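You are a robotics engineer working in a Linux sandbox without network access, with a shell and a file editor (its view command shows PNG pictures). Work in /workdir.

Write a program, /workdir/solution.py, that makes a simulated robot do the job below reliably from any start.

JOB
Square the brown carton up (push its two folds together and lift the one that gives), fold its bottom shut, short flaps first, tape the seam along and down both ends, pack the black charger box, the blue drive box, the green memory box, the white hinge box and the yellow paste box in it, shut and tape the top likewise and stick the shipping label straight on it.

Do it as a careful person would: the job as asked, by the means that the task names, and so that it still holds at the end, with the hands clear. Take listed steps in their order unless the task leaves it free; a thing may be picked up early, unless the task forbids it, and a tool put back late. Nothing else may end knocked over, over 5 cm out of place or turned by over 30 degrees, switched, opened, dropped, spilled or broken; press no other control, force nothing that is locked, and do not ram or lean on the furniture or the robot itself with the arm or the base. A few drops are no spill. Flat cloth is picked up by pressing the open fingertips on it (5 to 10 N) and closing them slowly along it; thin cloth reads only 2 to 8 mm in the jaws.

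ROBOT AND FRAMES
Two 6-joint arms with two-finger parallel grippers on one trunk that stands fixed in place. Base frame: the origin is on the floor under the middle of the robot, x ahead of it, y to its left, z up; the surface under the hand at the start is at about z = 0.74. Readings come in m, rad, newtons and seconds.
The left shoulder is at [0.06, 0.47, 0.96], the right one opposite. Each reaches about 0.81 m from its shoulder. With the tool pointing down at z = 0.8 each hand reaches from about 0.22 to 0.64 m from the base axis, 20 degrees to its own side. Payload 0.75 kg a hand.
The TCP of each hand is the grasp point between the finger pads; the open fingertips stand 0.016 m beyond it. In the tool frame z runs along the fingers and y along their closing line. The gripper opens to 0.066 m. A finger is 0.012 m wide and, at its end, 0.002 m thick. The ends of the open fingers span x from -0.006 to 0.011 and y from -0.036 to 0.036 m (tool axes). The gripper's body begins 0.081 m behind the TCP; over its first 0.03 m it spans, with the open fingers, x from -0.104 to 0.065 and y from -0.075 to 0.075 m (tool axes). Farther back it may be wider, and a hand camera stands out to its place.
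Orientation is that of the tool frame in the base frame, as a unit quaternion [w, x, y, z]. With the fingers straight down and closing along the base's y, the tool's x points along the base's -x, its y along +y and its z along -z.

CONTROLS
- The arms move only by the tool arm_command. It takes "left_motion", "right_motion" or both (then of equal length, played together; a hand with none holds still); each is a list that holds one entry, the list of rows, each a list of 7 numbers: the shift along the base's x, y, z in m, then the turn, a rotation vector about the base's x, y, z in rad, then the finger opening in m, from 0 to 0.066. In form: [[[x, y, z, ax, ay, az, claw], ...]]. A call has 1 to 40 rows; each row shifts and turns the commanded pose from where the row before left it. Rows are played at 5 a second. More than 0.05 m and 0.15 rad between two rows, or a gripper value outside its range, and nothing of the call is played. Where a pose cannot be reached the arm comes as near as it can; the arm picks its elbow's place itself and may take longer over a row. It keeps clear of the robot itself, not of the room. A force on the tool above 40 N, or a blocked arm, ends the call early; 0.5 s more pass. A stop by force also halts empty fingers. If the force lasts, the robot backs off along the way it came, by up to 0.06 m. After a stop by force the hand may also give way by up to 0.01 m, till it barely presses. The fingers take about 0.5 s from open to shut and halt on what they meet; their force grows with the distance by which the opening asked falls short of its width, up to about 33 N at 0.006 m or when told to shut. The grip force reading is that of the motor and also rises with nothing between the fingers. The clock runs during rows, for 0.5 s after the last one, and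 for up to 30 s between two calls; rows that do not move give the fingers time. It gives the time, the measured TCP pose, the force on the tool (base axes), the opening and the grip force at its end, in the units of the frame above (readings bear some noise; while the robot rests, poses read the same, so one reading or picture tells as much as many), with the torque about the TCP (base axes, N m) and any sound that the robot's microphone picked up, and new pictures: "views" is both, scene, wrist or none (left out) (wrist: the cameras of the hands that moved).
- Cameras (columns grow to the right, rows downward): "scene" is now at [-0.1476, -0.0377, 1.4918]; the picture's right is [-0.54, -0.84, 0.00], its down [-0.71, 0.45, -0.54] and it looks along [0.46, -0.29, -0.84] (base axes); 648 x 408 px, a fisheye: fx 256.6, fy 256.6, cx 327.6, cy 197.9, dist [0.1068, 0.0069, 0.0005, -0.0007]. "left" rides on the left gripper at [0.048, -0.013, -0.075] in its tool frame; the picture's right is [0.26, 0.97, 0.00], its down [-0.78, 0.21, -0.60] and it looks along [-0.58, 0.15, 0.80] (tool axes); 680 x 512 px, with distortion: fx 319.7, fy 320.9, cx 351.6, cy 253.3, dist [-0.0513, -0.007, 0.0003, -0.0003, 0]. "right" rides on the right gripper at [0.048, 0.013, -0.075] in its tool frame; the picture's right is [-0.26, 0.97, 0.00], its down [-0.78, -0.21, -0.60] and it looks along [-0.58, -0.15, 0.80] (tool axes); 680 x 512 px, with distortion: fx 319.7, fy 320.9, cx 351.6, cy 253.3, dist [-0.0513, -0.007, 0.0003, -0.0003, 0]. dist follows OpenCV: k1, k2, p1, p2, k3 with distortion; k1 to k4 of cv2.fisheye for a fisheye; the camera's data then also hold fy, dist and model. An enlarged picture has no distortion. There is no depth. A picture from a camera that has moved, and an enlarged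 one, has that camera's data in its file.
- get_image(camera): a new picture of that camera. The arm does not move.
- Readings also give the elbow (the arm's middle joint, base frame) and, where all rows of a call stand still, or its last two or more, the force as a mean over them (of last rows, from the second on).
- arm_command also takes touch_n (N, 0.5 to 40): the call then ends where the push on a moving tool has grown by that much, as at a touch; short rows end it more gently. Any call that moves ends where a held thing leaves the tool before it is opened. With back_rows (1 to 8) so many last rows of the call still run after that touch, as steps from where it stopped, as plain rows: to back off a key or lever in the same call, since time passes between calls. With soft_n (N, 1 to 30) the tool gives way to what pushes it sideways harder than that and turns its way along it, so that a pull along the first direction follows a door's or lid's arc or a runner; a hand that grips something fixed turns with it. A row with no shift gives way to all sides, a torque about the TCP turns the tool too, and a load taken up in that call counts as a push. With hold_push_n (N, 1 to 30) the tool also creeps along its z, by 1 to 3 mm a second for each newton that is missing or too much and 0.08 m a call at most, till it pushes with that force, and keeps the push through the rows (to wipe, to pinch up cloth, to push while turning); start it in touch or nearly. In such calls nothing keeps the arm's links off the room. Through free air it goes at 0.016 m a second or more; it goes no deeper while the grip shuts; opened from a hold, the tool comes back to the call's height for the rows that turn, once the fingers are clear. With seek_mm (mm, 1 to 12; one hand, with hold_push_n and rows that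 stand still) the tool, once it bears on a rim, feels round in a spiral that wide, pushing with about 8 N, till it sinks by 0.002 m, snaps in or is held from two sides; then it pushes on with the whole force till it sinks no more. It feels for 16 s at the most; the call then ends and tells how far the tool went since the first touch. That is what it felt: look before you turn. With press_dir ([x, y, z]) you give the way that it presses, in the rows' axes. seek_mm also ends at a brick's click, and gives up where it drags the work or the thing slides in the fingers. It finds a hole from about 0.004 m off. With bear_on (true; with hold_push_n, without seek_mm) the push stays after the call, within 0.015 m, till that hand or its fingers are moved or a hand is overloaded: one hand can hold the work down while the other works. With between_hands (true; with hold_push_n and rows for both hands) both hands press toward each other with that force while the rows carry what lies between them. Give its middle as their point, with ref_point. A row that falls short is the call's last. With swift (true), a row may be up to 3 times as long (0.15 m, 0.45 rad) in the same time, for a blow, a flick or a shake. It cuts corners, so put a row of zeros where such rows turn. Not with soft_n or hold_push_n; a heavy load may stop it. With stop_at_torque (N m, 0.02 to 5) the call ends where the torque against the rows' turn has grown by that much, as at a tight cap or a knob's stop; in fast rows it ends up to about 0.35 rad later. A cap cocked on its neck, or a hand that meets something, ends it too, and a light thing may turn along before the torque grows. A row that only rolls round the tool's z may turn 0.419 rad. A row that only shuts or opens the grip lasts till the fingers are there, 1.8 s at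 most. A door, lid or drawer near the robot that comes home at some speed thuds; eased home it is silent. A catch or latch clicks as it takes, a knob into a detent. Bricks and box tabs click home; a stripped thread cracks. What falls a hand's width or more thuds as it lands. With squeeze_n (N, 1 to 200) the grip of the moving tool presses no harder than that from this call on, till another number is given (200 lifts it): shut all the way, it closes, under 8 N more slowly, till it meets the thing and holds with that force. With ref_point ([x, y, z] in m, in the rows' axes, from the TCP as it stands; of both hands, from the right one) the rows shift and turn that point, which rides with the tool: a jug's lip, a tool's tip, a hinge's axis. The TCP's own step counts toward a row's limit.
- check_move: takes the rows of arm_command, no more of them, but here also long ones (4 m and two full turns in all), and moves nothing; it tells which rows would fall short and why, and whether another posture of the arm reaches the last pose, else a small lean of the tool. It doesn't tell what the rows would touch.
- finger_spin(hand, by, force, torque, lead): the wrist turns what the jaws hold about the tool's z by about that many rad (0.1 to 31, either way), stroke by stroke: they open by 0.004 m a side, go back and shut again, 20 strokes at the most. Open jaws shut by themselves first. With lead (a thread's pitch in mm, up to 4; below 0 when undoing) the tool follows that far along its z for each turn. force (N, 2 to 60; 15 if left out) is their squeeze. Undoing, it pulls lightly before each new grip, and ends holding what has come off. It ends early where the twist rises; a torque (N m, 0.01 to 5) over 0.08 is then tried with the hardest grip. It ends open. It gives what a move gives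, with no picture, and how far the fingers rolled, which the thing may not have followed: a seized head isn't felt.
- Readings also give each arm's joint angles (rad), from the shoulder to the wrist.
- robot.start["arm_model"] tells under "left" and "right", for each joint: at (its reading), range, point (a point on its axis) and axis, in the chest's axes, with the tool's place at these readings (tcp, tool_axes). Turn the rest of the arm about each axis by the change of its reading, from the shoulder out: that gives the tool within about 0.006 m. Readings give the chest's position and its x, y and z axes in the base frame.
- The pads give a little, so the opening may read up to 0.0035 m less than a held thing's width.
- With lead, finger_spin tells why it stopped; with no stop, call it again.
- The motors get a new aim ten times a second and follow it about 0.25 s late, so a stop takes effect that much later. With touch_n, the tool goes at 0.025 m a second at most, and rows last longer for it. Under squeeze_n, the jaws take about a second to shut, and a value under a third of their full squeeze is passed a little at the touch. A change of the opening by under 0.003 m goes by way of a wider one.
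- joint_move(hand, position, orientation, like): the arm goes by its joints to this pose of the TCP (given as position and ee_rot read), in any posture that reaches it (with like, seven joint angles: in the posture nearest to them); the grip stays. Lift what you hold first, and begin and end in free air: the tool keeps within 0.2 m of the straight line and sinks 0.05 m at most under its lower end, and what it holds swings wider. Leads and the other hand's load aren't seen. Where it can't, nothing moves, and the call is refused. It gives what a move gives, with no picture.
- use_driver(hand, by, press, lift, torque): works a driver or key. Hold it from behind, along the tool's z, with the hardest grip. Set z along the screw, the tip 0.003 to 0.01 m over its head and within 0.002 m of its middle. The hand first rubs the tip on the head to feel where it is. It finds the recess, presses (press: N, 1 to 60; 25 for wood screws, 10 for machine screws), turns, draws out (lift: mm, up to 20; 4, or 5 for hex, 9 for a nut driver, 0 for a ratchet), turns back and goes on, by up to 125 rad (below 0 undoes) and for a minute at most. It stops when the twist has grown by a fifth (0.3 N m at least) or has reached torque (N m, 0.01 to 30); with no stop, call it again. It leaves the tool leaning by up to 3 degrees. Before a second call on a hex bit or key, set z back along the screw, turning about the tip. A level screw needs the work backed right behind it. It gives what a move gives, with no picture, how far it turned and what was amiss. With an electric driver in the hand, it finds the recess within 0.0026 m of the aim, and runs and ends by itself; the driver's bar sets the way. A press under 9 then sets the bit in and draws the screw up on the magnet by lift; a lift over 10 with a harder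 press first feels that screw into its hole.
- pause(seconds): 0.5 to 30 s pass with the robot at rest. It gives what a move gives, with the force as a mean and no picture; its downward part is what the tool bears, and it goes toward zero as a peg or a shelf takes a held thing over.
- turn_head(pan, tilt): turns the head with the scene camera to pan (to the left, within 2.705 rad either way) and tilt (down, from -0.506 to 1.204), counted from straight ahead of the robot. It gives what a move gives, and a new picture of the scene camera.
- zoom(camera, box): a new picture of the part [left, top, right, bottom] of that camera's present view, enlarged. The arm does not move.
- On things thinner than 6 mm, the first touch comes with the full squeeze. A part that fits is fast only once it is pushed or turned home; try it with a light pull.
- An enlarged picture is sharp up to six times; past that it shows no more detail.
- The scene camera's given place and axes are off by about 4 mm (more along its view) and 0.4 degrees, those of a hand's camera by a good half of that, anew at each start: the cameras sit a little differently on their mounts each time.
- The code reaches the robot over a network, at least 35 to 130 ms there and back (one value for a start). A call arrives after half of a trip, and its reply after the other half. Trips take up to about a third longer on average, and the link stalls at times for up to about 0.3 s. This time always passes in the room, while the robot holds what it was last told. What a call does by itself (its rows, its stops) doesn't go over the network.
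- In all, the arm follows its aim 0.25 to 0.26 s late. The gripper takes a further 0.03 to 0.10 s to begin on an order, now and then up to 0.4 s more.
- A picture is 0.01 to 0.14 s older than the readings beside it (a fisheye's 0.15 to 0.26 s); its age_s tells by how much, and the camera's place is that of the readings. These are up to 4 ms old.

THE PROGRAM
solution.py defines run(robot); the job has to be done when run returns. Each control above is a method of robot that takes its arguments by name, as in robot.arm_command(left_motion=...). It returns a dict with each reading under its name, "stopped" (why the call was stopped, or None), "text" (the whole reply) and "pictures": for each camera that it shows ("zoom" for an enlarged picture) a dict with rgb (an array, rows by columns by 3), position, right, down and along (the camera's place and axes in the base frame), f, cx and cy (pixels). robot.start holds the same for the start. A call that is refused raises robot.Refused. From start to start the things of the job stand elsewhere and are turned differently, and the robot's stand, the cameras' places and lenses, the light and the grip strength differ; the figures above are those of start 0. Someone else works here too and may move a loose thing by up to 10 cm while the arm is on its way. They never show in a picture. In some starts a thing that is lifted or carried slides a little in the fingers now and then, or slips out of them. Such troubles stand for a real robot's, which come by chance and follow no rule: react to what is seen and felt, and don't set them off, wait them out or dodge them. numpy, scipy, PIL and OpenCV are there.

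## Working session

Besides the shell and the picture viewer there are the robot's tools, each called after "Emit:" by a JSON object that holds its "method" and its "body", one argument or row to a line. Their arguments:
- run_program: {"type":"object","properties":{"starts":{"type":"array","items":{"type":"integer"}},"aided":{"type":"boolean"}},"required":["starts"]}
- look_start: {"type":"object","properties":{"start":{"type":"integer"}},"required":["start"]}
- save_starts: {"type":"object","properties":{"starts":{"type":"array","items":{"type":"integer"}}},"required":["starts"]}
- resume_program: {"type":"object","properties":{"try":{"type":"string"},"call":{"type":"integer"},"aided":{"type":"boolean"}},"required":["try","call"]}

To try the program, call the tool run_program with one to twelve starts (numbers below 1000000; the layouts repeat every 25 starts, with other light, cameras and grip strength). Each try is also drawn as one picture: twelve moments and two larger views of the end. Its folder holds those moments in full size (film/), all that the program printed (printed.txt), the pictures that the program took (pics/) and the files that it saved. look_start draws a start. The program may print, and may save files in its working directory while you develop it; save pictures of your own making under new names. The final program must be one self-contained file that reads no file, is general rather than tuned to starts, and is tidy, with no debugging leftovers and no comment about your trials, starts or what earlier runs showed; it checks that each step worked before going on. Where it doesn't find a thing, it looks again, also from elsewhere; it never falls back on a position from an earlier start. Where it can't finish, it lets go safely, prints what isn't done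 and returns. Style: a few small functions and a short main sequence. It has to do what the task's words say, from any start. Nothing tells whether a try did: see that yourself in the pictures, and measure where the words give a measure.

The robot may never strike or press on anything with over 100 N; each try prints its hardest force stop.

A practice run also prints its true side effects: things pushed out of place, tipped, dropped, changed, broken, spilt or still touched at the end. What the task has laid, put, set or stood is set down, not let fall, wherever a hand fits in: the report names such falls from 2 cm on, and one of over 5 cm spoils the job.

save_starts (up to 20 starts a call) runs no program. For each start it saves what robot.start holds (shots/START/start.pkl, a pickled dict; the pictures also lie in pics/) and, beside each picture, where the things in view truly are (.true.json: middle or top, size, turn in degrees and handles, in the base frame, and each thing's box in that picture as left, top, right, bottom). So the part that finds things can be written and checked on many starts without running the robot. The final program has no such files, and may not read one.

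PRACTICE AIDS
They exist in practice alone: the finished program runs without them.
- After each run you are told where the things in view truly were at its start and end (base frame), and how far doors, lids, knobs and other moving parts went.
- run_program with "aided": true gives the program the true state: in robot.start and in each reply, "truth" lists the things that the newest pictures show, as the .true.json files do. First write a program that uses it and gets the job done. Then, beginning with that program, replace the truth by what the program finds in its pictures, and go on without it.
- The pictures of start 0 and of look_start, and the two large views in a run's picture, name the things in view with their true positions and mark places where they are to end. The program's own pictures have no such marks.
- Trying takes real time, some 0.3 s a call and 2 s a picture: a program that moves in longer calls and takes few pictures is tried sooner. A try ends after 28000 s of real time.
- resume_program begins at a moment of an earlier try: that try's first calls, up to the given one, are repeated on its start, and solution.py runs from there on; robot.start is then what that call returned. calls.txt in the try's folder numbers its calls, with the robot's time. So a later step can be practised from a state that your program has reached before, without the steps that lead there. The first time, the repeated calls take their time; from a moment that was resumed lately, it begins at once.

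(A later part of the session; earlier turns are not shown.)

```bash
cd /workdir; cat src/10_geometry.py src/20_robot.py
```

```text
import itertools
import re

import cv2
import numpy as np
from scipy import ndimage, optimize, sparse
from scipy.spatial.transform import Rotation

cv2.setNumThreads(1)

DEG = np.pi / 180
X, Y, Z = np.eye(3)
TABLE = 0.74
OPEN = 0.066
TIP = 0.016
HANDS = ("left", "right")


class Failed(Exception):
    """A step could not be done."""


# ---------------------------------------------------------------- geometry

def unit(v):
    v = np.asarray(v, float)
    return v / np.linalg.norm(v, axis=-1, keepdims=True)


def turn(vector):
    """Rotation matrix of a rotation vector."""
    return cv2.Rodrigues(np.asarray(vector, float))[0]


def turn_vector(matrix):
    return Rotation.from_matrix(matrix).as_rotvec()


def pose(position=(0, 0, 0), rotation=np.eye(3)):
    result = np.eye(4)
    result[:3, :3], result[:3, 3] = rotation, position
    return result


def inverse(frame):
    return pose(-frame[:3, :3].T @ frame[:3, 3], frame[:3, :3].T)


def place(frame, points):
    """Points given in a frame, in that frame's parent."""
    return np.asarray(points, float) @ frame[:3, :3].T + frame[:3, 3]


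def shifted(frame, shift):
    return pose(frame[:3, 3] + shift, frame[:3, :3])


def turned(frame, vector, about):
    rotation = turn(vector)
    return pose(about + rotation @ (frame[:3, 3] - about), rotation @ frame[:3, :3])


def gap(a, b):
    """Shift and turn that lead from pose a to pose b."""
    return np.r_[b[:3, 3] - a[:3, 3], turn_vector(b[:3, :3] @ a[:3, :3].T)]


def nudged(frame, step):
    return pose(frame[:3, 3] + step[:3], turn(step[3:]) @ frame[:3, :3])


def aim(along, closing):
    """Tool axes with the fingers along one direction, closing as nearly as can be along another."""
    z = unit(along)
    x = unit(np.cross(closing, z))
    return np.c_[x, np.cross(z, x), z]


def heading(angle):
    return np.array([np.cos(angle), np.sin(angle), 0.0])


def bearing(v):
    return np.arctan2(v[1], v[0])


def wrap(angle, period=2 * np.pi):
    return (angle + period / 2) % period - period / 2


class View:
    """A picture with its lens and its camera's pose."""

    def __init__(self, picture):
        self.rgb = np.ascontiguousarray(picture["rgb"])
        self.model = picture.get("model")
        self.dist = np.array(picture["dist"], float) if self.model else np.zeros(5)
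        self.focal = np.array([picture["f"], picture.get("fy", picture["f"])], float)
        self.centre = np.array([picture["cx"], picture["cy"]], float)
        axes = Rotation.from_matrix(np.c_[picture["right"], picture["down"], picture["along"]])
        self.told = pose(picture["position"], axes.as_matrix())
        self.pose = self.told

    @property
    def eye(self):
        return self.pose[:3, 3]

    def pixels(self, points):
        local = place(inverse(self.pose), points)
        flat = local[..., :2] / np.maximum(local[..., 2:], 1e-3)
        r2, k = (flat ** 2).sum(-1, keepdims=True) + 1e-12, self.dist
        if self.model == "fisheye":
            a = np.arctan(np.sqrt(r2))
            flat = flat * a * (1 + k[0] * a ** 2 + k[1] * a ** 4 + k[2] * a ** 6 + k[3] * a ** 8) / np.sqrt(r2)
        else:
            r2 = np.minimum(r2, 3.0)
            flat = flat * (1 + k[0] * r2 + k[1] * r2 ** 2)
        return flat * self.focal + self.centre

    def slopes(self, pixels):
        """Undistorted picture coordinates at unit depth."""
        flat = ((np.asarray(pixels, float) - self.centre) / self.focal).reshape(-1, 1, 2)
        undo = cv2.fisheye.undistortPoints if self.model == "fisheye" else cv2.undistortPoints
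        return undo(flat, np.eye(3), self.dist).reshape(np.shape(pixels))

    def rays(self, pixels):
        flat = self.slopes(pixels)
        return unit(np.concatenate([flat, np.ones_like(flat[..., :1])], -1) @ self.pose[:3, :3].T)

    def at_height(self, pixels, height):
        rays = self.rays(pixels)
        return self.eye + rays * (height - self.eye[2]) / rays[..., 2:]

    def shows(self, points, margin=2):
        pixels = self.pixels(points)
        inside = (pixels > margin) & (pixels < np.array(self.rgb.shape[1::-1]) - 1 - margin)
        return inside.all(-1) & (place(inverse(self.pose), points)[..., 2] > 0.02)

    def sample(self, points, image=None):
        """The picture's values at a two-dimensional array of points."""
        pixels = self.pixels(points).astype(np.float32)
        return cv2.remap(self.rgb if image is None else image, pixels, None, cv2.INTER_LINEAR)


# ---------------------------------------------------------------- arms and cameras

JOINTS = [0, 1, 3, 4, 5, 6]
LINK_MASSES = (0.8, 0.6, 0.9)
# Spread of an arm's errors: joint offsets, sag of shoulder and elbow, then the camera's seat.
ARM_ERRORS = np.r_[np.array([1.5, 1.5, 1.5, 3, 3, 3, 0.2, 0.2, 1.0]) * DEG, [0.0025] * 3, [0.25 * DEG] * 3]
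HEAD_ERRORS = np.r_[0.003, 0.003, 0.005, [0.35 * DEG] * 3]


class Arm:
    """One arm's kinematics, its calibration and what it was last told."""

    def __init__(self, name, start):
        model, chest = start["arm_model"][name], np.array(start["chest position"])
        self.name = name
        self.side = 1 if name == "left" else -1
        self.home = np.array(model["at"])[JOINTS]
        self.limits = np.array(model["range"])[JOINTS]
        self.points = np.array(model["point"])[JOINTS] + chest
        self.axes = unit(np.array(model["axis"])[JOINTS])
        self.shoulder = self.points[1]
        self.tool = pose(model["tcp"] + chest, Rotation.from_matrix(np.transpose(model["tool_axes"])).as_matrix())
        self.errors = np.zeros(len(ARM_ERRORS))
        self.read(start)
        self.command, self.opening = self.reading, OPEN
        self.goal = self.pose

    def read(self, reply):
        w, x, y, z = reply[self.name + "_ee_rot"]
        self.reading = pose(reply[self.name + "_position"], Rotation.from_quat([x, y, z, w]).as_matrix())
        self.joints = np.array(reply[self.name + "_joint angles"])[JOINTS]
        self.width = reply[self.name + "_width"]
        self.force = np.array(reply[self.name + "_force"])

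    def chain(self, joints):
        """Tool pose, and each joint's point and axis, at these angles."""
        frame, points, axes = np.eye(4), [], []
        for point, axis, angle in zip(self.points, self.axes, joints - self.home):
            points.append(place(frame, point))
            axes.append(frame[:3, :3] @ axis)
            rotation = turn(axis * angle)
            frame = frame @ pose(point - rotation @ point, rotation)
        return frame @ self.tool, np.array(points), np.array(axes)

    def solve(self, target, joints):
        """Joint angles for a tool pose, found from the given ones, and how far they miss it."""
        for _ in range(40):
            tool, points, axes = self.chain(joints)
            miss = gap(tool, target) * [1, 1, 1, 0.2, 0.2, 0.2]
            if np.linalg.norm(miss) < 1e-4:
                break
            slope = np.vstack([np.cross(axes, tool[:3, 3] - points).T, 0.2 * axes.T])
            step = np.linalg.solve(slope.T @ slope + 1e-4 * np.eye(6), slope.T @ miss)
            joints = np.clip(joints + step / max(1, np.abs(step).max() / 0.4), *self.limits.T)
        return joints, np.linalg.norm(miss)

    def twist(self, joints, errors):
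        """How far each joint truly stands from its reading."""
        tool, points, axes = self.chain(joints)
        centres = [points[1:3].mean(0), points[[2, 4]].mean(0), place(tool, -0.1 * Z)]
        weight = [sum(-9.81 * m * axes[j] @ np.cross(c - points[j], Z)
                      for m, c in zip(LINK_MASSES[j - 1:], centres[j - 1:])) for j in (1, 2)]
        return errors[:6] + [0, errors[6] * (weight[0] - 6) + errors[8] * joints[1], errors[7] * (weight[1] - 3), 0, 0, 0]

    def true_pose(self, reading, joints, errors):
        return self.chain(joints + self.twist(joints, errors))[0] @ inverse(self.chain(joints)[0]) @ reading

    @property
    def pose(self):
        return self.true_pose(self.reading, self.joints, self.errors)

    def camera_pose(self, view, reading, joints, errors):
        seat = pose(errors[9:12], turn(errors[12:]))
        return self.true_pose(reading, joints, errors) @ inverse(reading) @ view.told @ seat

    def command_for(self, target, joints):
        """The pose to command so that the tool truly comes to the target, and the joint readings there."""
        twist = self.twist(joints, self.errors)
        actual, _ = self.solve(target, joints + twist)
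        joints = actual - twist
        return self.chain(joints)[0] @ inverse(self.chain(actual)[0]) @ target, joints


class Rig:
    """The robot, moved and read in true coordinates."""

    def __init__(self, robot):
        self.robot = robot
        self.left, self.right = (Arm(name, robot.start) for name in HANDS)
        self.arms = (self.left, self.right)
        self.head_errors = np.zeros(6)
        self.reply = robot.start

    def call(self, control, **arguments):
        self.reply = getattr(self.robot, control)(**arguments)
        if "left_position" in self.reply:
            for arm in self.arms:
                arm.read(self.reply)
        return self.reply

    def move(self, paths, speed=0.2, spin=0.6, rest=1, **options):
        """Play {arm: [pose or (pose, opening), ...]} together; tell why it stopped early, if it did."""
        tracks = {arm: [(arm.goal, arm.opening)] for arm in paths}
        for stage in zip(*paths.values()):
            ends = {arm: end if isinstance(end, tuple) else (end, tracks[arm][-1][1]) for arm, end in zip(paths, stage)}
            gaps = {arm: gap(tracks[arm][-1][0], ends[arm][0]) for arm in paths}
            count = max(max(np.linalg.norm(g[:3]) / speed, np.linalg.norm(g[3:]) / spin) for g in gaps.values())
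            count = max(1, int(np.ceil(5 * count - 0.05)))
            for arm, track in tracks.items():
                begin, opening = track[-1]
                track += [(nudged(begin, gaps[arm] * s), opening + (ends[arm][1] - opening) * s)
                          for s in np.arange(1, count + 1) / count]
        tracks = {arm: track[1:] + track[-1:] * rest for arm, track in tracks.items()}
        total = len(next(iter(tracks.values())))
        for part in np.array_split(np.arange(total), -(-total // 40)):
            before = {arm: arm.command for arm in paths}
            rows = {arm: self.rows(arm, track[part[0]:part[-1] + 1]) for arm, track in tracks.items()}
            motions = {arm.name + "_motion": [rows[arm].tolist()] for arm in paths}
            if self.call("arm_command", **motions, **options)["stopped"]:
                for arm in paths:
                    self.rewind(arm, before[arm], rows[arm])
                return self.reply["stopped"]
            if {"hold_push_n", "soft_n"} & set(options):
                self.accept(*paths)
        return None

    def rewind(self, arm, command, rows):
        """After an early stop the commanded pose lies on the rows' line, as far along as the tool got."""
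        row = re.search(r"row (\d+)", self.reply["stopped"])
        rows = rows[:int(row.group(1))] if row else rows
        passed = [command]
        for step in np.repeat(rows[:, :6] / 8, 8, axis=0):
            passed.append(nudged(passed[-1], step))
        arm.command = min(passed, key=lambda p: np.linalg.norm(gap(p, arm.reading) * [1, 1, 1, 0.05, 0.05, 0.05]))
        arm.goal, arm.opening = arm.true_pose(arm.command, arm.joints, arm.errors), rows[-1, 6]

    @staticmethod
    def rows(arm, track):
        rows, joints = [], arm.joints
        for goal, opening in track:
            command, joints = arm.command_for(goal, joints)
            step = gap(arm.command, command)
            step /= max(1, np.linalg.norm(step[:3]) / 0.049, np.linalg.norm(step[3:]) / 0.148)
            arm.command, arm.goal, arm.opening = nudged(arm.command, step), goal, opening
            rows.append(np.r_[step, np.clip(opening, 0, OPEN)])
        return np.array(rows)

    @staticmethod
    def accept(*arms):
        """Take the pose that has been reached as the commanded one."""
        for arm in arms:
            arm.command, arm.goal = arm.reading, arm.pose

    def grip(self, arm, opening, **options):
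        return self.move({arm: [(arm.goal, opening)]}, rest=2, **options)

    def look(self, arm):
        """A picture of a hand's camera, at its true pose."""
        view = View(self.call("get_image", camera=arm.name)["pictures"][arm.name])
        view.arm, view.reading, view.joints = arm, arm.reading, arm.joints
        view.pose = arm.camera_pose(view, arm.reading, arm.joints, arm.errors)
        return view

    def turn_head(self, pan, tilt):
        self.overview = View(self.call("turn_head", pan=pan, tilt=tilt)["pictures"]["scene"])
        return self.overview

    def survey(self, points):
        """An enlarged picture of the head's camera that holds these points, at its true pose."""
        pixels = self.overview.pixels(points).reshape(-1, 2)
        middle, half = (pixels.max(0) + pixels.min(0)) / 2, np.ptp(pixels, axis=0).max() / 2
        size = np.array(self.overview.rgb.shape[1::-1])
        box = np.r_[np.maximum(middle - half, 0), np.minimum(middle + half, size)]
        view = View(self.call("zoom", camera="scene", box=[int(v) for v in box])["pictures"]["zoom"])
        view.arm = None
        view.pose = view.told @ pose(self.head_errors[:3], turn(self.head_errors[3:]))
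        return view


def block(centre, half):
    """Corners of a box."""
    return np.array(list(itertools.product((-1, 1), repeat=3))) * half + centre
```

```bash
cd /workdir; cat src/30_calibrate.py dev/harness.py dev/build.py dev/last.sh dev/dv.py
```

```text
# ---------------------------------------------------------------- calibration

PARKED = np.array([-0.1, -0.35, 1.75, 0.0, 1.55, -0.1])
LOOKOUTS = np.array([[0.94, -0.2, 1.97, -0.29, 0.85, 0.66], [0.89, -0.19, 2.4, -1.22, 0.74, 0.26],
                     [1.12, 0.06, 1.59, -0.66, 1.46, -0.99], [0.84, 0.7, 0.89, -0.47, 1.7, 0.22],
                     [0.9, 0.3, 1.4, 0.1, 1.0, 1.4], [0.53, -0.06, 2.3, 1.15, 0.55, -0.34],
                     [-0.25, -0.06, 2.25, 0.99, 1.17, -1.14], [-0.45, -0.54, 2.31, 0.84, 1.6, -0.82]])


def joint_path(arm, joints, steps=8):
    """Poses that lead the arm straight through its joint space to these angles."""
    return [arm.true_pose(arm.chain(q)[0], q, arm.errors) for q in np.linspace(arm.joints, joints, steps + 1)[1:]]


def park(rig, *arms):
    rig.move({arm: joint_path(arm, PARKED) for arm in arms}, speed=0.24, spin=0.7)


def find_tracks(views):
    """Marks seen in several pictures: rows of (mark, picture), their slopes, and the marks' rough places."""
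    sift, found = cv2.SIFT_create(nfeatures=900, contrastThreshold=0.02), []
    for view in views:
        grey = cv2.cvtColor(view.rgb, cv2.COLOR_RGB2GRAY)
        keys, codes = sift.detectAndCompute(grey, None)
        pixels = np.array([key.pt for key in keys]) - 0.25
        found.append((view.slopes(pixels), view.rays(pixels), np.sqrt(codes / codes.sum(1, keepdims=True))))
    first = np.cumsum([0] + [len(f[0]) for f in found])
    links = []
    for i, j in itertools.combinations(range(len(views)), 2):
        if not (views[i].arm or views[j].arm):
            continue
        distance = 2 - 2 * found[i][2] @ found[j][2].T
        nearest = np.partition(distance, 1, axis=1)
        a = np.flatnonzero(nearest[:, 0] < 0.55 * nearest[:, 1])
        b = distance[a].argmin(1)
        normal = unit(np.cross(found[i][1][a], views[j].eye - views[i].eye))
        likely = np.abs((normal * found[j][1][b]).sum(1)) < 0.2
        likely &= np.linalg.norm(found[i][0][a] - found[j][0][b], axis=1) > 0.01
        a, b = a[likely], b[likely]
        if len(a) >= 12:
            _, good = cv2.findEssentialMat(found[i][0][a], found[j][0][b], np.eye(3), cv2.RANSAC, 0.99, 0.003, 300)
            if good is not None and good.sum() >= 10:
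                links += list(np.c_[a + first[i], b + first[j]][good.ravel() > 0])
    graph = sparse.coo_matrix((np.ones(len(links)), np.transpose(links)), shape=(first[-1],) * 2)
    groups = sparse.csgraph.connected_components(graph, directed=False)[1]
    owner = np.repeat(np.arange(len(views)), np.diff(first))
    slopes, rays = (np.vstack([f[k] for f in found]) for k in (0, 1))
    eyes = np.array([view.eye for view in views])
    rows, marks = [], []
    for group in np.flatnonzero(np.bincount(groups) >= 3):
        keys = np.flatnonzero(groups == group)
        across = np.eye(3) - rays[keys, :, None] * rays[keys, None, :]
        mark = np.linalg.lstsq(across.sum(0), np.einsum("nij,nj->i", across, eyes[owner[keys]]), rcond=None)[0]
        if len(set(owner[keys])) == len(keys) and 0.15 < mark[0] < 1 and 0.65 < mark[2] < 1.1:
            rows += [(len(marks), owner[key], key) for key in keys]
            marks.append(mark)
    rows = np.array(rows)
    return rows[:, :2], slopes[rows[:, 2]], np.array(marks)


def camera_poses(rig, views, errors):
    left, right, head = np.split(errors, [len(ARM_ERRORS), 2 * len(ARM_ERRORS)])
    return np.array([v.arm.camera_pose(v, v.reading, v.joints, left if v.arm.side > 0 else right) if v.arm
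                     else v.told @ pose(head[:3], turn(head[3:])) for v in views])


def adjust_bundle(rig, views):
    """The errors of both arms and the head that make all pictures agree, and the share of marks that fit."""
    rows, slopes, marks = find_tracks(views)
    mark, owner = rows.T
    spread = np.r_[ARM_ERRORS, ARM_ERRORS, HEAD_ERRORS]
    focal = np.array([min(view.focal[0], 600) for view in views])[owner, None]
    errors = np.zeros(len(spread))
    for count, tolerance in enumerate(np.r_[np.geomspace(30, 0.6, 10), [0.6] * 4]):
        cameras = camera_poses(rig, views, errors * spread)
        if count % 5 == 0:
            pull = np.array([[gap(a, b) / 0.01 for a, b in zip(cameras, camera_poses(rig, views, (errors + step) * spread))]
                             for step in 0.01 * np.eye(len(spread))]).transpose(1, 2, 0)
        offset, axes = marks[mark] - cameras[owner, :3, 3], cameras[owner, :3, :3]
        local = np.einsum("nij,ni->nj", axes, offset)
        miss = (local[:, :2] / local[:, 2:] - slopes) * focal
        weight = 1 / np.sqrt(1 + (miss ** 2).sum(1, keepdims=True) / tolerance ** 2)
        lens = np.concatenate([np.tile(np.eye(2), (len(mark), 1, 1)), -(local[:, :2] / local[:, 2:])[:, :, None]], 2)
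        by_mark = lens @ axes.transpose(0, 2, 1) * (weight * focal / local[:, 2:])[:, :, None]
        by_error = np.concatenate([-by_mark, np.cross(by_mark, offset[:, None])], 2) @ pull[owner]
        both = np.concatenate([by_mark, by_error, (miss * weight)[:, :, None]], 2)
        sums = np.zeros((len(marks), 3, both.shape[2]))
        np.add.at(sums, mark, by_mark.transpose(0, 2, 1) @ both)
        solved = np.linalg.solve(sums[:, :, :3] + 10 * np.eye(3), sums[:, :, 3:])
        flat = both[:, :, 3:].reshape(2 * len(mark), -1)
        system = flat.T @ flat - np.einsum("nij,nik->jk", sums[:, :, 3:], solved)
        step = -np.linalg.solve(system[:-1, :-1] + np.eye(len(spread)), system[:-1, -1] + errors)
        errors += step
        marks -= solved[:, :, -1] + solved[:, :, :-1] @ step
    fits = np.linalg.norm(miss, axis=1) < 1.5
    note("bundle", len(marks), np.bincount(owner[fits], minlength=len(views)), np.median(np.linalg.norm(miss, axis=1)), errors,
         np.sqrt(np.diag(np.linalg.inv(system[:-1, :-1] + np.eye(len(spread))))))
    return errors * spread, fits.mean()


def calibrate(rig):
    """Learn how far the arms and the head truly stand from their readings."""
    rig.move({arm: [shifted(arm.goal, max(0, 1.0 - arm.goal[2, 3]) * Z)] for arm in rig.arms})
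    views = []
    for left, right in zip(LOOKOUTS[::-1], LOOKOUTS):
        rig.move({rig.left: joint_path(rig.left, left), rig.right: joint_path(rig.right, right)},
                 speed=0.24, spin=0.7, rest=3)
        views += [rig.look(arm) for arm in rig.arms]
    park(rig, *rig.arms)
    rig.turn_head(-0.1, 0.85)
    views += [rig.survey(block([x, y, 0.8], [0.1, 0.15, 0.06])) for x, y in
              ((0.7, -0.25), (0.7, 0.05), (0.65, 0.4), (0.45, 0.3), (0.48, 0.05))]
    keep("calibration", views)
    errors, share = adjust_bundle(rig, views)
    if share < 0.6:
        raise Failed("the cameras' pictures do not agree")
    rig.left.errors, rig.right.errors, rig.head_errors = np.split(errors, [len(ARM_ERRORS), 2 * len(ARM_ERRORS)])
    for arm in rig.arms:
        arm.goal = arm.true_pose(arm.command, arm.joints, arm.errors)
# ======== development harness ========
import pickle, os, sys, time, traceback
np.set_printoptions(precision=3, suppress=True, linewidth=200)
_LOG = None
_RIG = None
def note(*a):
    global _LOG
    if _LOG is None: _LOG = open('log.txt', 'a')
    print('[%s]' % (getattr(_RIG, 'calls', '-')), *[round(x, 4) if isinstance(x, float) else x for x in a], file=_LOG, flush=True)
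def keep(name, what):
    pickle.dump(freeze(what), open('%03d_%s.pkl' % (getattr(_RIG, 'calls', 0), name), 'wb'))
def freeze(o):
    import io
    class P(pickle.Pickler):
        def reducer_override(self, x):
            if isinstance(x, type) and x.__module__ == Rig.__module__: return (eval, ('__import__("builtins")._CLS[%r]' % x.__name__,))
            return NotImplemented
    b = io.BytesIO(); P(b).dump(o); return b.getvalue()
def thaw(path):
    import builtins
    builtins._CLS = globals()
    return pickle.loads(pickle.load(open(path, 'rb')))
_call = Rig.call
def _traced(self, control, **k):
    global _RIG
    _RIG = self
    r = _call(self, control, **k)
    self.calls = getattr(self, 'calls', 0) + 1
    if control in ('arm_command', 'pause', 'joint_move'):
        s = ''
        with open('raw.pkl','ab') as f: pickle.dump([(self.calls,a.name,a.command,a.reading,a.joints,a.force,r[a.name+'_wrist_torque'],r['stopped'],list(k)) for a in self.arms],f)
        for a in self.arms:
            if control != 'arm_command' or a.name + '_motion' in k:
                g = gap(a.goal, a.pose)
                s += ' %s p%s e%s r%.1f F%s w%.1f q%s' % (a.name[0].upper(), np.round(a.pose[:3, 3], 3), np.round(g[:3] * 1000).astype(int), np.linalg.norm(g[3:]) / DEG, np.round(a.force).astype(int), a.width * 1000, np.round(a.joints, 1))
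        note('t%.0f' % r['t'], s, {x: y for x, y in k.items() if 'motion' not in x} or '', *[l.replace('the force on the tool changed by as much as was asked','touch').replace('; the commanded pose now lies on the row\'s line, as far along as the tool got','')[:200] for l in r['text'].split('\n') if not re.match(r'(t:|left_|right_|chest|head|left joints|right joints)',l)])
    if r.get('truth'): self.truth = {**getattr(self, 'truth', {}), **{t['name']: t for t in r['truth']}}; self.fresh = {t['name']: t for t in r['truth']}
    return r
Rig.call = _traced
def checkpoint(rig, name=''):
    robot, reply = rig.robot, rig.reply
    rig.robot = rig.reply = None
    pickle.dump(freeze(rig), open('ck_%d.pkl' % rig.calls, 'wb'))
    rig.robot, rig.reply = robot, reply
    note('CHECKPOINT', name, rig.calls)
    if name: print('ck', name, rig.calls)
def restore(robot, run=None, call=None):
    """state of the earlier try whose readings match the resumed start"""
    global _RIG
    import glob
    rig = thaw('/workdir/runs/%s/ck_%d.pkl' % (run, call))
    rig.robot, rig.reply = robot, robot.start
    _RIG = rig
    return rig
def angles(rig):
    return {''.join(w[0] for w in k[13:].split()): int(t['now']) for k, t in getattr(rig, 'fresh', {}).items() if 'now' in t}
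def snap(rig, name, points=None, arm=None):
    v = rig.look(arm) if arm else rig.survey(points)
    cv2.imwrite('s%03d_%s.png' % (rig.calls, name), v.rgb[:, :, ::-1])
    c = getattr(rig, 'fresh', {}).get('brown carton')
    note('snap', name, c and (c['centre'], c['yaw'], c['tilt'], c['size']), angles(rig))
    keep(name, v)
    return v
def wzoom(rig, arm, name, point, half=60):
    v = rig.look(arm); u = v.pixels(np.array(point, float))
    z = View(rig.call('zoom', camera=arm.name, box=[int(max(0,u[0]-half)), int(max(0,u[1]-half)), int(min(680,u[0]+half)), int(min(512,u[1]+half))])['pictures']['zoom'])
    z.pose = v.pose @ inverse(v.told) @ z.told
    cv2.imwrite('s%03d_%s.png' % (rig.calls, name), z.rgb[:, :, ::-1]); keep(name, z)
def tip(p,ax): return pose(np.array(p)-TIP*ax[:,2],ax)
def pad(p,ax,side,opening=OPEN):
    """TCP pose that puts the pad's tip of the finger on the tool's side*y at p"""
    return pose(np.array(p)-TIP*ax[:,2]-side*opening/2*ax[:,1],ax)
def settle(rig,arm,T,n=3,tol=0.001):
    for k in range(n):
        g=gap(arm.pose,T)
        if np.linalg.norm(g[:3])<tol: break
        rig.move({arm:[nudged(arm.goal,g)]},rest=2)
def seat(arm):
    s=-arm.side
    return pose([0.048,0.013*s,-0.075],Rotation.from_matrix(np.c_[[-0.26*s,0.97,0],[-0.78,-0.21*s,-0.6],[-0.58,-0.15*s,0.8]]).as_matrix())
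def viewpose(arm,target,dist,axes):
    """TCP pose with these axes whose camera has the target in the picture's middle-top"""
    c=seat(arm); d=unit(c[:3,2]-0.15*c[:3,1])
    return pose(np.array(target)-axes@(c[:3,3]+dist*d),axes)
def wz(rig,arm,name,pts,v=None):
    v=v or rig.look(arm); u=v.pixels(np.array(pts)).reshape(-1,2); m=(u.max(0)+u.min(0))/2; h=np.ptp(u,axis=0).max()/2
    z=View(rig.call('zoom',camera=arm.name,box=[int(max(0,m[0]-h)),int(max(0,m[1]-h)),int(min(680,m[0]+h)),int(min(512,m[1]+h))])['pictures']['zoom'])
    z.pose=v.pose@inverse(v.told)@z.told
    cv2.imwrite('s%03d_%s.png'%(rig.calls,name),z.rgb[:,:,::-1]); keep(name,z); return z
def swing(rig,arm,T,seed):
    q,miss=arm.solve(T,np.array(seed,float)); cmd,q=arm.command_for(T,q)
    x,y,z,w=Rotation.from_matrix(cmd[:3,:3]).as_quat()
    arm.command,arm.goal=cmd,T
    note('swing',q,miss)
    rig.call('joint_move',hand=arm.name,position=cmd[:3,3].tolist(),orientation=[w,x,y,z],like=np.insert(q,2,0).tolist())
def gunpose(roller,h,a):
    """frame at the roller's middle; surface below; tool heading h"""
    d=np.cross(Z,h); x=-Z*np.cos(a*DEG)+d*np.sin(a*DEG)
    return pose(roller,np.c_[x,np.cross(-h,x),-h])
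def gunlines():
    """outlines in the roller's frame"""
    t=np.linspace(0,2*np.pi,40); C=lambda x,y,r,z: np.c_[x+r*np.cos(t),y+r*np.sin(t),0*t+z]
    H=lambda z: np.array([[-.291,.025,z],[-.161,.025,z],[-.161,.047,z],[-.291,.047,z],[-.291,.025,z]])
    return [C(0,0,.0125,.024),C(0,0,.0125,-.024),C(-.104,.061,.055,.024),C(-.104,.061,.055,-.024),C(-.104,.061,.037,.024),H(.017),H(-.017),np.array([[-.011,.026,.025],[-.011,.026,-.025]])]
def travel(rig,arm,T,seed,speed=0.2,**k):
    q,miss=arm.solve(T,np.array(seed,float)); cmd,q=arm.command_for(T,q); note('travel',q,miss)
    return rig.move({arm:joint_path(arm,q,12)},speed=speed,rest=2,**k)
def gunsnap(rig,name,pts,arm=None):
    v=wz(rig,arm,name,pts) if arm else snap(rig,name,pts)
    g=rig.fresh.get('red tape gun'); note('gun',g and (g['centre'],g['yaw'],g['tilt'],g['handles']),[k for k in rig.fresh if 'tape' in k])
    return v
#!/usr/bin/env python3
"""build.py [exp.py] : concatenates src (+ harness + experiment) into solution.py"""
import sys,glob
s=''.join(open(f).read() for f in sorted(glob.glob('/workdir/src/*.py')))
open('/workdir/dev/core.py','w').write(s)
if len(sys.argv)>1:
    s+='\n\n'+open('/workdir/dev/harness.py').read()+'\n\n'+open(sys.argv[1]).read()
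compile(s,'solution.py','exec')
open('/workdir/solution.py','w').write(s)
#!/bin/bash
# last.sh [cols scale] : log and montage of snaps of the newest run
cd /workdir; d=$(ls -d runs/* | tail -1); echo $d
grep -v CHECKPOINT $d/log.txt | cut -c1-${W:-230} | tail -n ${N:-40}
ls $d/s[0-9]*.png >/dev/null 2>&1 && dev/mont.py tmp/a.png ${1:-3} ${2:-0.7} $d/s[0-9]*.png
"""offline helpers: from dv import *"""
import sys,glob,json,pickle,builtins,os,types
_src=open('/workdir/dev/core.py').read()+open('/workdir/dev/harness.py').read()
exec(compile(_src,'core','exec'),globals())
def note(*a): print(*[round(x,4) if isinstance(x,float) else x for x in a])
def keep(*a): pass
def ld(pat):
    f=sorted(glob.glob('/workdir/runs/'+pat)); return thaw(f[-1])
def draw(v,pts,col=(255,0,255),im=None,closed=True):
    im=v.rgb.copy() if im is None else im
    cv2.polylines(im,[np.round(v.pixels(np.array(pts))*16).astype(np.int32)],closed,col,1,cv2.LINE_AA,4); return im
def save(name,im,sc=1): cv2.imwrite('/workdir/tmp/%s.png'%name,cv2.resize(im,None,fx=sc,fy=sc,interpolation=cv2.INTER_CUBIC if sc>=1 else cv2.INTER_AREA)[...,::-1] if im.ndim==3 else cv2.resize(im,None,fx=sc,fy=sc))
def tile(ims,cols):
    H=max(i.shape[0] for i in ims); W=max(i.shape[1] for i in ims); M=np.zeros((-(-len(ims)//cols)*H,cols*W,3),np.uint8)
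    for k,i in enumerate(ims): M[k//cols*H:k//cols*H+i.shape[0],k%cols*W:k%cols*W+i.shape[1]]=i if i.ndim==3 else i[...,None]
    return M
def truth0(i):
    d={}
    for c in ['scene','left','right']:
        for t in json.load(open(f'/workdir/shots/{i%25}/pics/000_{c}.true.json'))['things']: d[t['name']]=t
    return d
def topface(t):
    return place(pose(t['centre'],turn(Z*t['yaw']*DEG)),np.array([[1,1,1],[1,-1,1],[-1,-1,1],[-1,1,1]])*np.array(t['size'])/2)
def tri(obs):
    A=np.zeros((3,3)); b=np.zeros(3)
    for v,u in obs:
        r=v.rays(np.array(u,float)); M=np.eye(3)-np.outer(r,r); A+=M; b+=M@v.eye
    p=np.linalg.solve(A,b); return p,[float(np.round(np.linalg.norm(v.pixels(p)-u),1)) for v,u in obs]
def ortho(v,F,xr,yr,z,res=0.0005):
    xs=np.arange(*xr,res); ys=np.arange(yr[1],yr[0],-res)
    return v.sample(place(F,np.stack([*np.meshgrid(xs,ys),np.full((len(ys),len(xs)),z)],-1)))
```

View /workdir/start0/pics/000_scene.png

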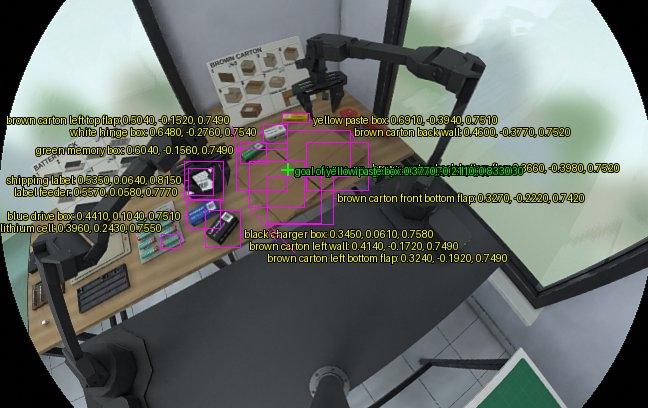

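```bash
cd /workdir; ls tmp | head -100; ls runs/017_start19 runs/015_start19 runs/007_start19; cat dev/e.py; cat shots/0/pics/000_scene.true.json | head -c 3000
```

```text
a.png
all.png
b.png
fm.png
g.py
lay.py
s0.png
runs/007_start19:
032_calibration.pkl
035_side.pkl
038_front.pkl
041_shut.pkl
044_flat.pkl
046_down.pkl
calls.txt
ck_43.pkl
ck_48.pkl
film
film.png
log.txt
pics
printed.txt
s035_side.png
s038_front.png
s041_shut.png
s044_flat.png
s046_down.png
solution.py

runs/015_start19:
063_tilt.pkl
065_a60.pkl
067_a90.pkl
069_b70.pkl
071_b45.pkl
073_a110.pkl
075_b70.pkl
077_a130.pkl
079_b70.pkl
calls.txt
ck_65.pkl
ck_67.pkl
ck_73.pkl
ck_77.pkl
ck_79.pkl
film
film.png
log.txt
pics
printed.txt
raw.pkl
s063_tilt.png
s065_a60.png
s067_a90.png
s069_b70.png
s071_b45.png
s073_a110.png
s075_b70.png
s077_a130.png
s079_b70.png
solution.py

runs/017_start19:
080_t130_0.pkl
082_b.pkl
085_t130_5.pkl
087_b.pkl
090_t130_10.pkl
092_b.pkl
095_t130_30.pkl
097_b.pkl
099_t150_0.pkl
101_b.pkl
104_t150_10.pkl
106_b.pkl
108_w.pkl
calls.txt
film
film.png
log.txt
pics
printed.txt
raw.pkl
s080_t130_0.png
s082_b.png
s085_t130_5.png
s087_b.png
s090_t130_10.png
s092_b.png
s095_t130_30.png
s097_b.png
s099_t150_0.png
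s101_b.png
s104_t150_10.png
s106_b.png
s108_w.png
solution.py
def run(robot):
    rig=restore(robot,'020_start19',54); L,R=rig.arms
    rig.move({L:[shifted(L.goal,0.12*Z)]}); park(rig,L)
    def G(p,h,a): return gunpose(np.array(p),h,a)@rig.hold
    def shot(n): p=(R.pose@inverse(rig.hold))[:3,3]; gunsnap(rig,n,block(p,[0.08,0.08,0.04])); note('roller',p)
    h=heading(35*DEG); d=np.cross(Z,h); p=np.array([0.47,-0.2,0.80])
    rig.move({R:[G(p,h,-8)]},speed=0.1)
    rig.move({R:[G(p-0.07*Z,h,-8)]},speed=0.03,rest=10)
    rig.move({R:[G(p-0.07*Z+0.05*d,h,-8)]},speed=0.02,rest=2)
    rig.move({R:[G(p+0.02*Z+0.05*d,h,10)]},speed=0.05,rest=2)
    shot('hard')
    h=heading(88*DEG); d=np.cross(Z,h); p=np.array([0.475,-0.002,0.80])
    rig.move({R:[G(p+0.03*Z,h,-20),G(p,h,-20)]},speed=0.1)
    rig.move({R:[G(p-0.05*Z,h,-20)]},speed=0.03,rest=5)
    shot('on')
    rig.move({R:[G(p-0.05*Z+0.07*d,h,-20)]},speed=0.02,rest=2)
    rig.move({R:[G(p+0.02*Z+0.07*d,h,-20)]},speed=0.05,rest=2)
    shot('end')
    checkpoint(rig,'end')
{"time_s": 0.0, "things": [{"name": "brown carton", "centre": [0.421, -0.201, 0.742], "size": [0.24, 0.101, 0.004], "yaw": -77.0, "tilt": 0, "foot_top_z": [0.74, 0.743]}, {"name": "black charger box", "centre": [0.345, 0.061, 0.758], "size": [0.1, 0.055, 0.036], "yaw": -62.0, "tilt": 0, "foot_top_z": [0.74, 0.776], "box": [205, 210, 240, 247]}, {"name": "brown carton inside", "top": [0.377, -0.211, 0.833], "size": [0.228, 0.168], "yaw": -77.0}, {"name": "blue drive box", "centre": [0.441, 0.104, 0.751], "size": [0.105, 0.052, 0.022], "yaw": -88.0, "tilt": 0, "foot_top_z": [0.74, 0.762], "box": [187, 199, 220, 228]}, {"name": "green memory box", "centre": [0.604, -0.156, 0.749], "size": [0.095, 0.042, 0.019], "yaw": -75.0, "tilt": 0, "foot_top_z": [0.74, 0.759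], "box": [240, 142, 266, 163]}, {"name": "white hinge box", "centre": [0.648, -0.276, 0.754], "size": [0.085, 0.05, 0.028], "yaw": -93.0, "tilt": 0, "foot_top_z": [0.74, 0.768], "box": [263, 124, 287, 143]}, {"name": "yellow paste box", "centre": [0.691, -0.394, 0.751], "size": [0.11, 0.032, 0.022], "yaw": 58.0, "tilt": 0, "foot_top_z": [0.74, 0.762], "box": [282, 113, 309, 122]}, {"name": "shipping label", "centre": [0.535, 0.064, 0.815], "size": [0.091, 0.12, 0.0], "yaw": -105.0, "tilt": 0, "foot_top_z": [0.815, 0.816], "box": [188, 168, 213, 195]}, {"name": "brown carton back bottom flap", "centre": [0.366, -0.398, 0.752], "handles": [[0.338, -0.444, 0.752]], "moves": "turns", "axis": [0.22, -0.98, 0.0], "pivot": [0.411, -0.388, 0.752], "now": 0.0, "shut_open": [90.0, 0.0], "box": [306, 142, 368, 190]}, {"name": "brown carton back wall", "centre": [0.46, -0.377, 0.752], "moves": "turns", "axis": [-0.98, -0.22, 0.0], "pivot": [0.486, -0.494, 0.75], "now": 178.0, "shut_open": [90.0, 0.0], "box": [287, 130, 350, 176]}, {"name": "label feeder", "centre": [0.557, 0.058, 0.777], "size": [0.12, 0.118, 0.075], "yaw": -105.0, "tilt": 0, "foot_top_z": [0.74, 0.815], "box": [184, 161, 223, 200]}, {"name": "brown carton left wall", "centre": [0.414, -0.172, 0.749], "moves": "turns", "axis": [-0.98, -0.22, 0.0], "pivot": [0.434, -0.26, 0.75], "now": 2.0, "shut_open": [90.0, 0.0], "box": [249, 161, 304, 207]}, {"name": "brown carton left bottom flap", "centre": [0.324, -0.192, 0.749], "handles": [[0.294, -0.228, 0.75]], "moves": "turns", "axis": [0.22, -0.98, 0.03], "pivot": [0.369, -0.182, 0.749], "now": 0.0, "shut_open": [90.0, 0.0], "box": [267, 176, 321, 223]}, {"name": "brown carton front bottom flap", "centre": [0.327, -0.222, 0.742], "handles": [[0.282, -0.192, 0.742]], "moves":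 "turns", "axis": [-0.22, 0.98, 0.0], "pivot": [0.371, -0.212, 0.742], "now": 0.0, "shut_open": [90.0, 0.0], "box": [267, 176, 333, 224]}, {"name": "brown carton left top flap", "centre": [0.504, -0.152, 0.749], "handles": [[0.541, -0.144, 0.749]], "moves": "turns", "axis": [-0.22, 0.98, -0.03], "pivot": [0.46, -0.162, 0.749], "now": 0.0, "shut_open": [90.0, 0.0], "box": [236, 149, 287, 190]}, {"name": "lithium cell", "ce
```

```bash
cd /workdir; for r in 013 015 017 019 020; do echo "== $r"; sed -n '/^def run/,$p' runs/${r}_start19/solution.py; done
```

```text
== 013
def run(robot):
    rig=restore(robot,'007_start19',43); L,R=rig.arms
    c=np.array([0.46,-0.025,TABLE]); ALL=block([0.45,-0.1,0.82],[0.14,0.24,0.08])
    aL=aim([0.8,0,-1],Z); aR=aim([0,np.sin(22*DEG),-np.cos(22*DEG)],Y)
    l0=c+[-0.155,-0.03,0]; r0=c+[-0.03,-0.315,0]
    TL,TR=tip(l0+0.1*Z,aL),pad(r0+0.1*Z,aR,-1)
    rig.move({L:[(TL,0),tip(l0+0.015*Z,aL)],R:[TR,pad(r0+0.015*Z,aR,-1)]},rest=3)
    rig.move({L:[tip(l0-0.015*Z,aL)]},speed=0.02,touch_n=3)
    rig.move({R:[pad(r0-0.015*Z,aR,-1)]},speed=0.02,touch_n=3)
    zl=L.pose[2,3]; zr=R.pose[2,3]
    note('tips',place(L.pose,TIP*Z),place(R.pose,TIP*Z-0.033*Y))
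    T=pad(c+[-0.03,-0.298,0],aR,-1); T[2,3]=zr+0.002
    rig.move({R:[shifted(R.goal,0.003*Z),T]},speed=0.03); settle(rig,R,T,2)
    T=tip(l0,aL); T[2,3]=zl+0.006
    settle(rig,L,T)
    rig.move({L:[shifted(L.goal,0.024*X)]},speed=0.02,rest=2)
    rig.move({L:[shifted(L.goal,-0.014*Z)]},speed=0.02,rest=2)
    note('height over table',L.pose[2,3]-zl)
    snap(rig,'in',ALL)
    checkpoint(rig,'in')
    T0=R.goal
    for a0,a1 in((0,8),(8,16),(16,30)):
        rig.move({R:[shifted(T0,0.18*np.array([0,1-np.cos(a*DEG)+0.03,np.sin(a*DEG)])) for a in np.linspace(a0,a1,4)[1:]]},speed=0.05)
        snap(rig,'a%d'%a1,ALL)
        checkpoint(rig)
== 015
def run(robot):
    rig=restore(robot,'013_start19',61); L,R=rig.arms
    c=np.array([0.467,-0.021,TABLE]); ALL=block([0.45,-0.05,0.84],[0.14,0.24,0.1])
    aR=aim([0,np.sin(22*DEG),-np.cos(22*DEG)],Y)
    rig.move({L:[turned(L.goal,-9*DEG*Y,place(L.pose,TIP*Z))]},spin=0.2)
    snap(rig,'tilt',ALL)
    B=c+[-0.04,-0.12,0.0035]
    def at(a): return pad(B+0.18*np.array([0,-np.cos(a*DEG),np.sin(a*DEG)])+[0,0.003,-0.012],aR,-1)
    def go(a0,a1): rig.move({R:[at(a) for a in np.linspace(a0,a1,6)[1:]]},speed=0.07,rest=2)
    go(30,60); snap(rig,'a60',ALL); checkpoint(rig)
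    go(60,90); snap(rig,'a90',ALL); checkpoint(rig)
    go(90,70); snap(rig,'b70',ALL)
    go(70,45); snap(rig,'b45',ALL)
    go(45,110); snap(rig,'a110',ALL); checkpoint(rig)
    go(110,70); snap(rig,'b70',ALL)
    go(70,130); snap(rig,'a130',ALL); checkpoint(rig)
    go(130,70); snap(rig,'b70',ALL); checkpoint(rig)
== 017
def run(robot):
    rig=restore(robot,'015_start19',77); L,R=rig.arms
    c=np.array([0.467,-0.021,TABLE]); ALL=block([0.45,-0.05,0.84],[0.14,0.24,0.1])
    aR=aim([0,1,-0.8],Y)
    B=c+[-0.04,-0.12,0.0035]
    def at(a): return pad(B+0.165*np.array([0,-np.cos(a*DEG),np.sin(a*DEG)])+[0,0.012,0.005],aR,-1)
    def go(a0,a1): rig.move({R:[at(a) for a in np.linspace(a0,a1,6)[1:]]},speed=0.15,rest=2)
    rig.move({R:[at(130)]})
    for top,hold in ((130,0),(130,5),(130,10),(130,30),(150,0),(150,10)):
        go(130 if hold==0 and top==130 else 40,top)
        if hold: rig.call('pause',seconds=hold)
        snap(rig,'t%d_%d'%(top,hold),ALL)
        go(top,40); snap(rig,'b',ALL)
    rig.call('pause',seconds=30); snap(rig,'w',ALL)
== 019
def run(robot):
    rig=restore(robot,'007_start19',43); L,R=rig.arms
    G=pose([0.454,-0.466,TABLE],turn(Z*10*DEG))
    ax=aim(-Z,-G[:3,1]); T=tip(place(G,[-0.062,-0.020,0.002]),ax)
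    ROLLER=pose(place(G,[0.134,-0.056,0.025]),G[:3,:3])
    swing(rig,R,shifted(T,0.12*Z),[0,0.2,1.7,0,1.2,3.0])
    rig.move({R:[(shifted(T,0.05*Z),0.045),T]},speed=0.1,rest=2); settle(rig,R,T,1)
    rig.grip(R,0)
    rig.hold=inverse(ROLLER)@R.pose
    snap(rig,'grip',block(T[:3,3]+[0.06,0,0.03],[0.12,0.1,0.05]))
    rig.move({R:[shifted(R.goal,0.2*Z)]},speed=0.1,rest=3)
    snap(rig,'lift',block(R.pose[:3,3]+[0.06,0,0.0],[0.14,0.1,0.05]))
    checkpoint(rig,'lifted')
    h=heading(35*DEG); p=np.array([0.52,-0.2,0.83])
    swing(rig,R,gunpose(p,h,-30)@rig.hold,[0.6,-0.3,2.2,0,-0.8,0])
    rig.move({L:[(tip([0.42,0.05,0.85],aim([0.3,-0.5,-1],Y)),0),tip([0.42,0.05,0.735],aim([0.3,-0.5,-1],Y))]},rest=2)
    snap(rig,'up',block(p+[0,0,0.1],[0.1,0.12,0.12]))
    checkpoint(rig,'up')
== 020
def run(robot):
    rig=restore(robot,'019_start19',50); L,R=rig.arms
    Rg=turn(Z*10*DEG)@turn(Y*48*DEG)
    rig.hold=inverse(pose(np.array([0.439,-0.469,0.906])+Rg@[0.139,-0.052,0],Rg))@R.pose
    rig.move({R:[shifted(R.goal,0.1*Z)]})
    h=heading(35*DEG); d=np.cross(Z,h); p=np.array([0.52,-0.2,0.80])
    travel(rig,R,gunpose(p+0.04*Z,h,-30)@rig.hold,[0.6,-0.3,1.6,0,0.3,0])
    aL=aim([0.3,-0.8,-1],Y)
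    rig.move({L:[(tip([0.55,0.03,0.85],aL),0),tip([0.55,0.03,0.73],aL)]},rest=2)
    V=block(p+[0,0,0.1],[0.1,0.12,0.14])
    gunsnap(rig,'up',V)
    checkpoint(rig,'up')
    rig.move({R:[gunpose(p,h,-30)@rig.hold]},speed=0.05,rest=2)
    rig.move({R:[gunpose(p-0.06*Z,h,-30)@rig.hold]},speed=0.02,touch_n=5)
    note('roller',(R.pose@inverse(rig.hold))[:3,3])
    V=block(p+0.05*d,[0.08,0.08,0.06])
    gunsnap(rig,'touch',V)
    checkpoint(rig,'touch')
    rig.move({R:[shifted(R.goal,-0.005*Z),shifted(R.goal,-0.005*Z+0.12*d)]},speed=0.04,rest=2)
    gunsnap(rig,'drag',V)
    checkpoint(rig,'drag')
    rig.move({R:[shifted(R.goal,0.04*Z)]},speed=0.04,rest=2)
    gunsnap(rig,'raise',V)
    checkpoint(rig,'raise')
```

View /workdir/runs/017_start19/film.png

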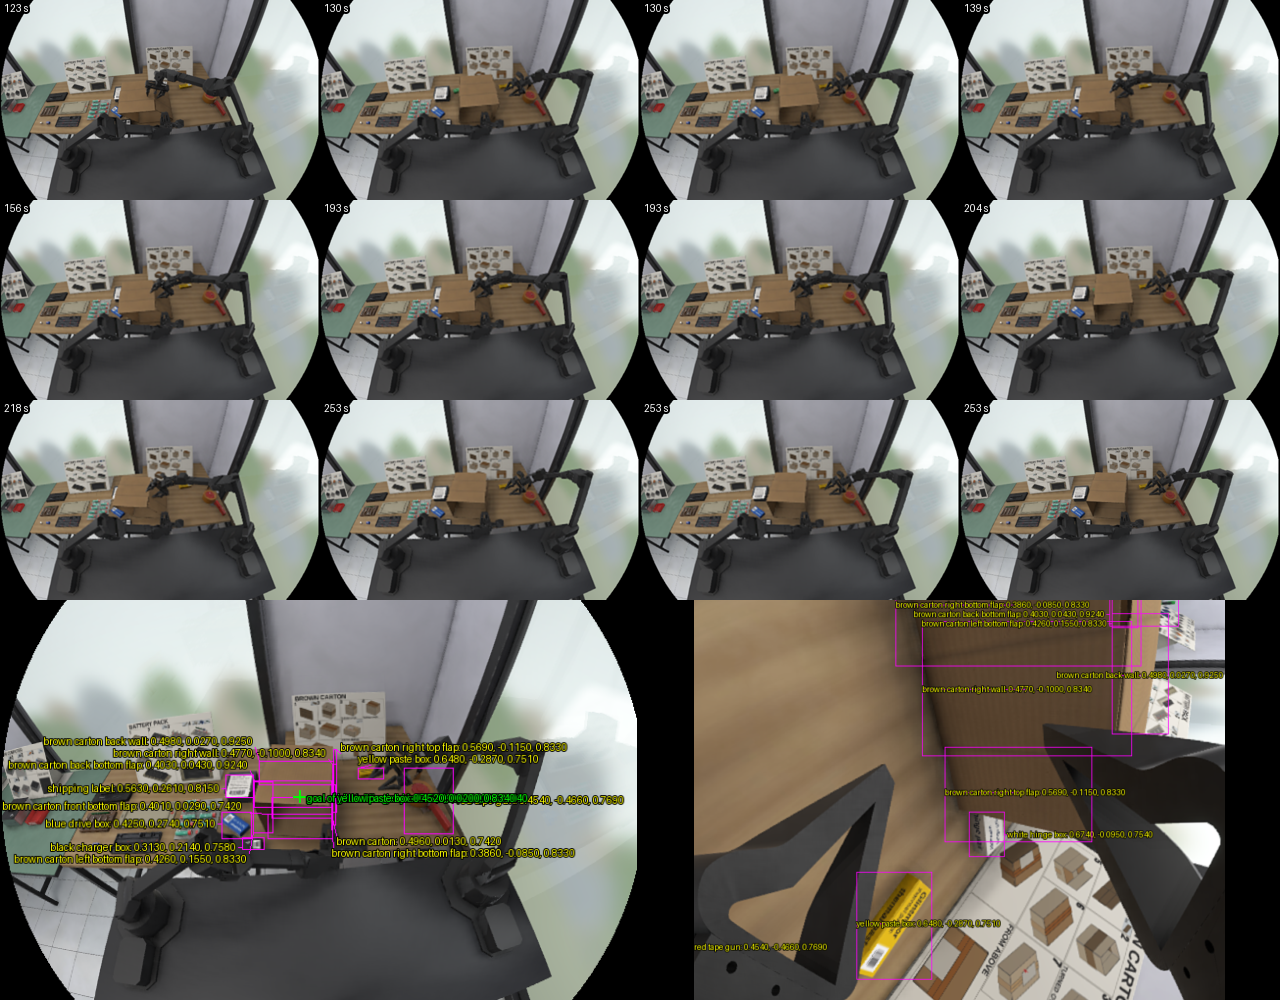

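```bash
cd /workdir; ls runs/003_start0/pics runs/004_start0/pics runs/018_start19 pics | head -120; python3 tmp/lay.py >/dev/null 2>&1; ls -la tmp
```

```text
pics:

runs/003_start0/pics:
000_left.json
000_left.png
000_right.json
000_right.png
000_scene.json
000_scene.png
002_scene.json
002_scene.png
003_zoom.json
003_zoom.png
004_zoom.json
004_zoom.png
005_zoom.json
005_zoom.png
006_zoom.json
006_zoom.png

runs/004_start0/pics:
000_left.json
000_left.png
000_right.json
000_right.png
000_scene.json
000_scene.png
002_right.json
002_right.png
004_right.json
004_right.png
005_right.json
005_right.png
007_right.json
007_right.png
010_scene.json
010_scene.png
011_zoom.json
011_zoom.png
012_zoom.json
012_zoom.png
013_zoom.json
013_zoom.png
014_zoom.json
014_zoom.png

runs/018_start19:
046_top.pkl
049_head.pkl
052_headL.pkl
055_headFL.pkl
058_headR.pkl
061_handle.pkl
calls.txt
film
film.png
log.txt
pics
printed.txt
raw.pkl
s046_top.png
s049_head.png
s052_headL.png
s055_headFL.png
s058_headR.png
s061_handle.png
solution.py
total 7652
drwxr-xr-x 2 agent agent    4096 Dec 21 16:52 .
drwxr-xr-x 9 agent agent    4096 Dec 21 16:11 ..
-rw-r--r-- 1 agent agent  502079 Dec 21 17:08 a.png
-rw-r--r-- 1 agent agent 3736676 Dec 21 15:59 all.png
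-rw-r--r-- 1 agent agent 1945173 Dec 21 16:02 b.png
-rw-r--r-- 1 agent agent    3549 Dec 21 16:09 fm.png
-rw-r--r-- 1 agent agent     462 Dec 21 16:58 g.py
-rw-r--r-- 1 agent agent    1389 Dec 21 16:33 lay.py
-rw-r--r-- 1 agent agent 1624748 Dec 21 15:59 s0.png
```

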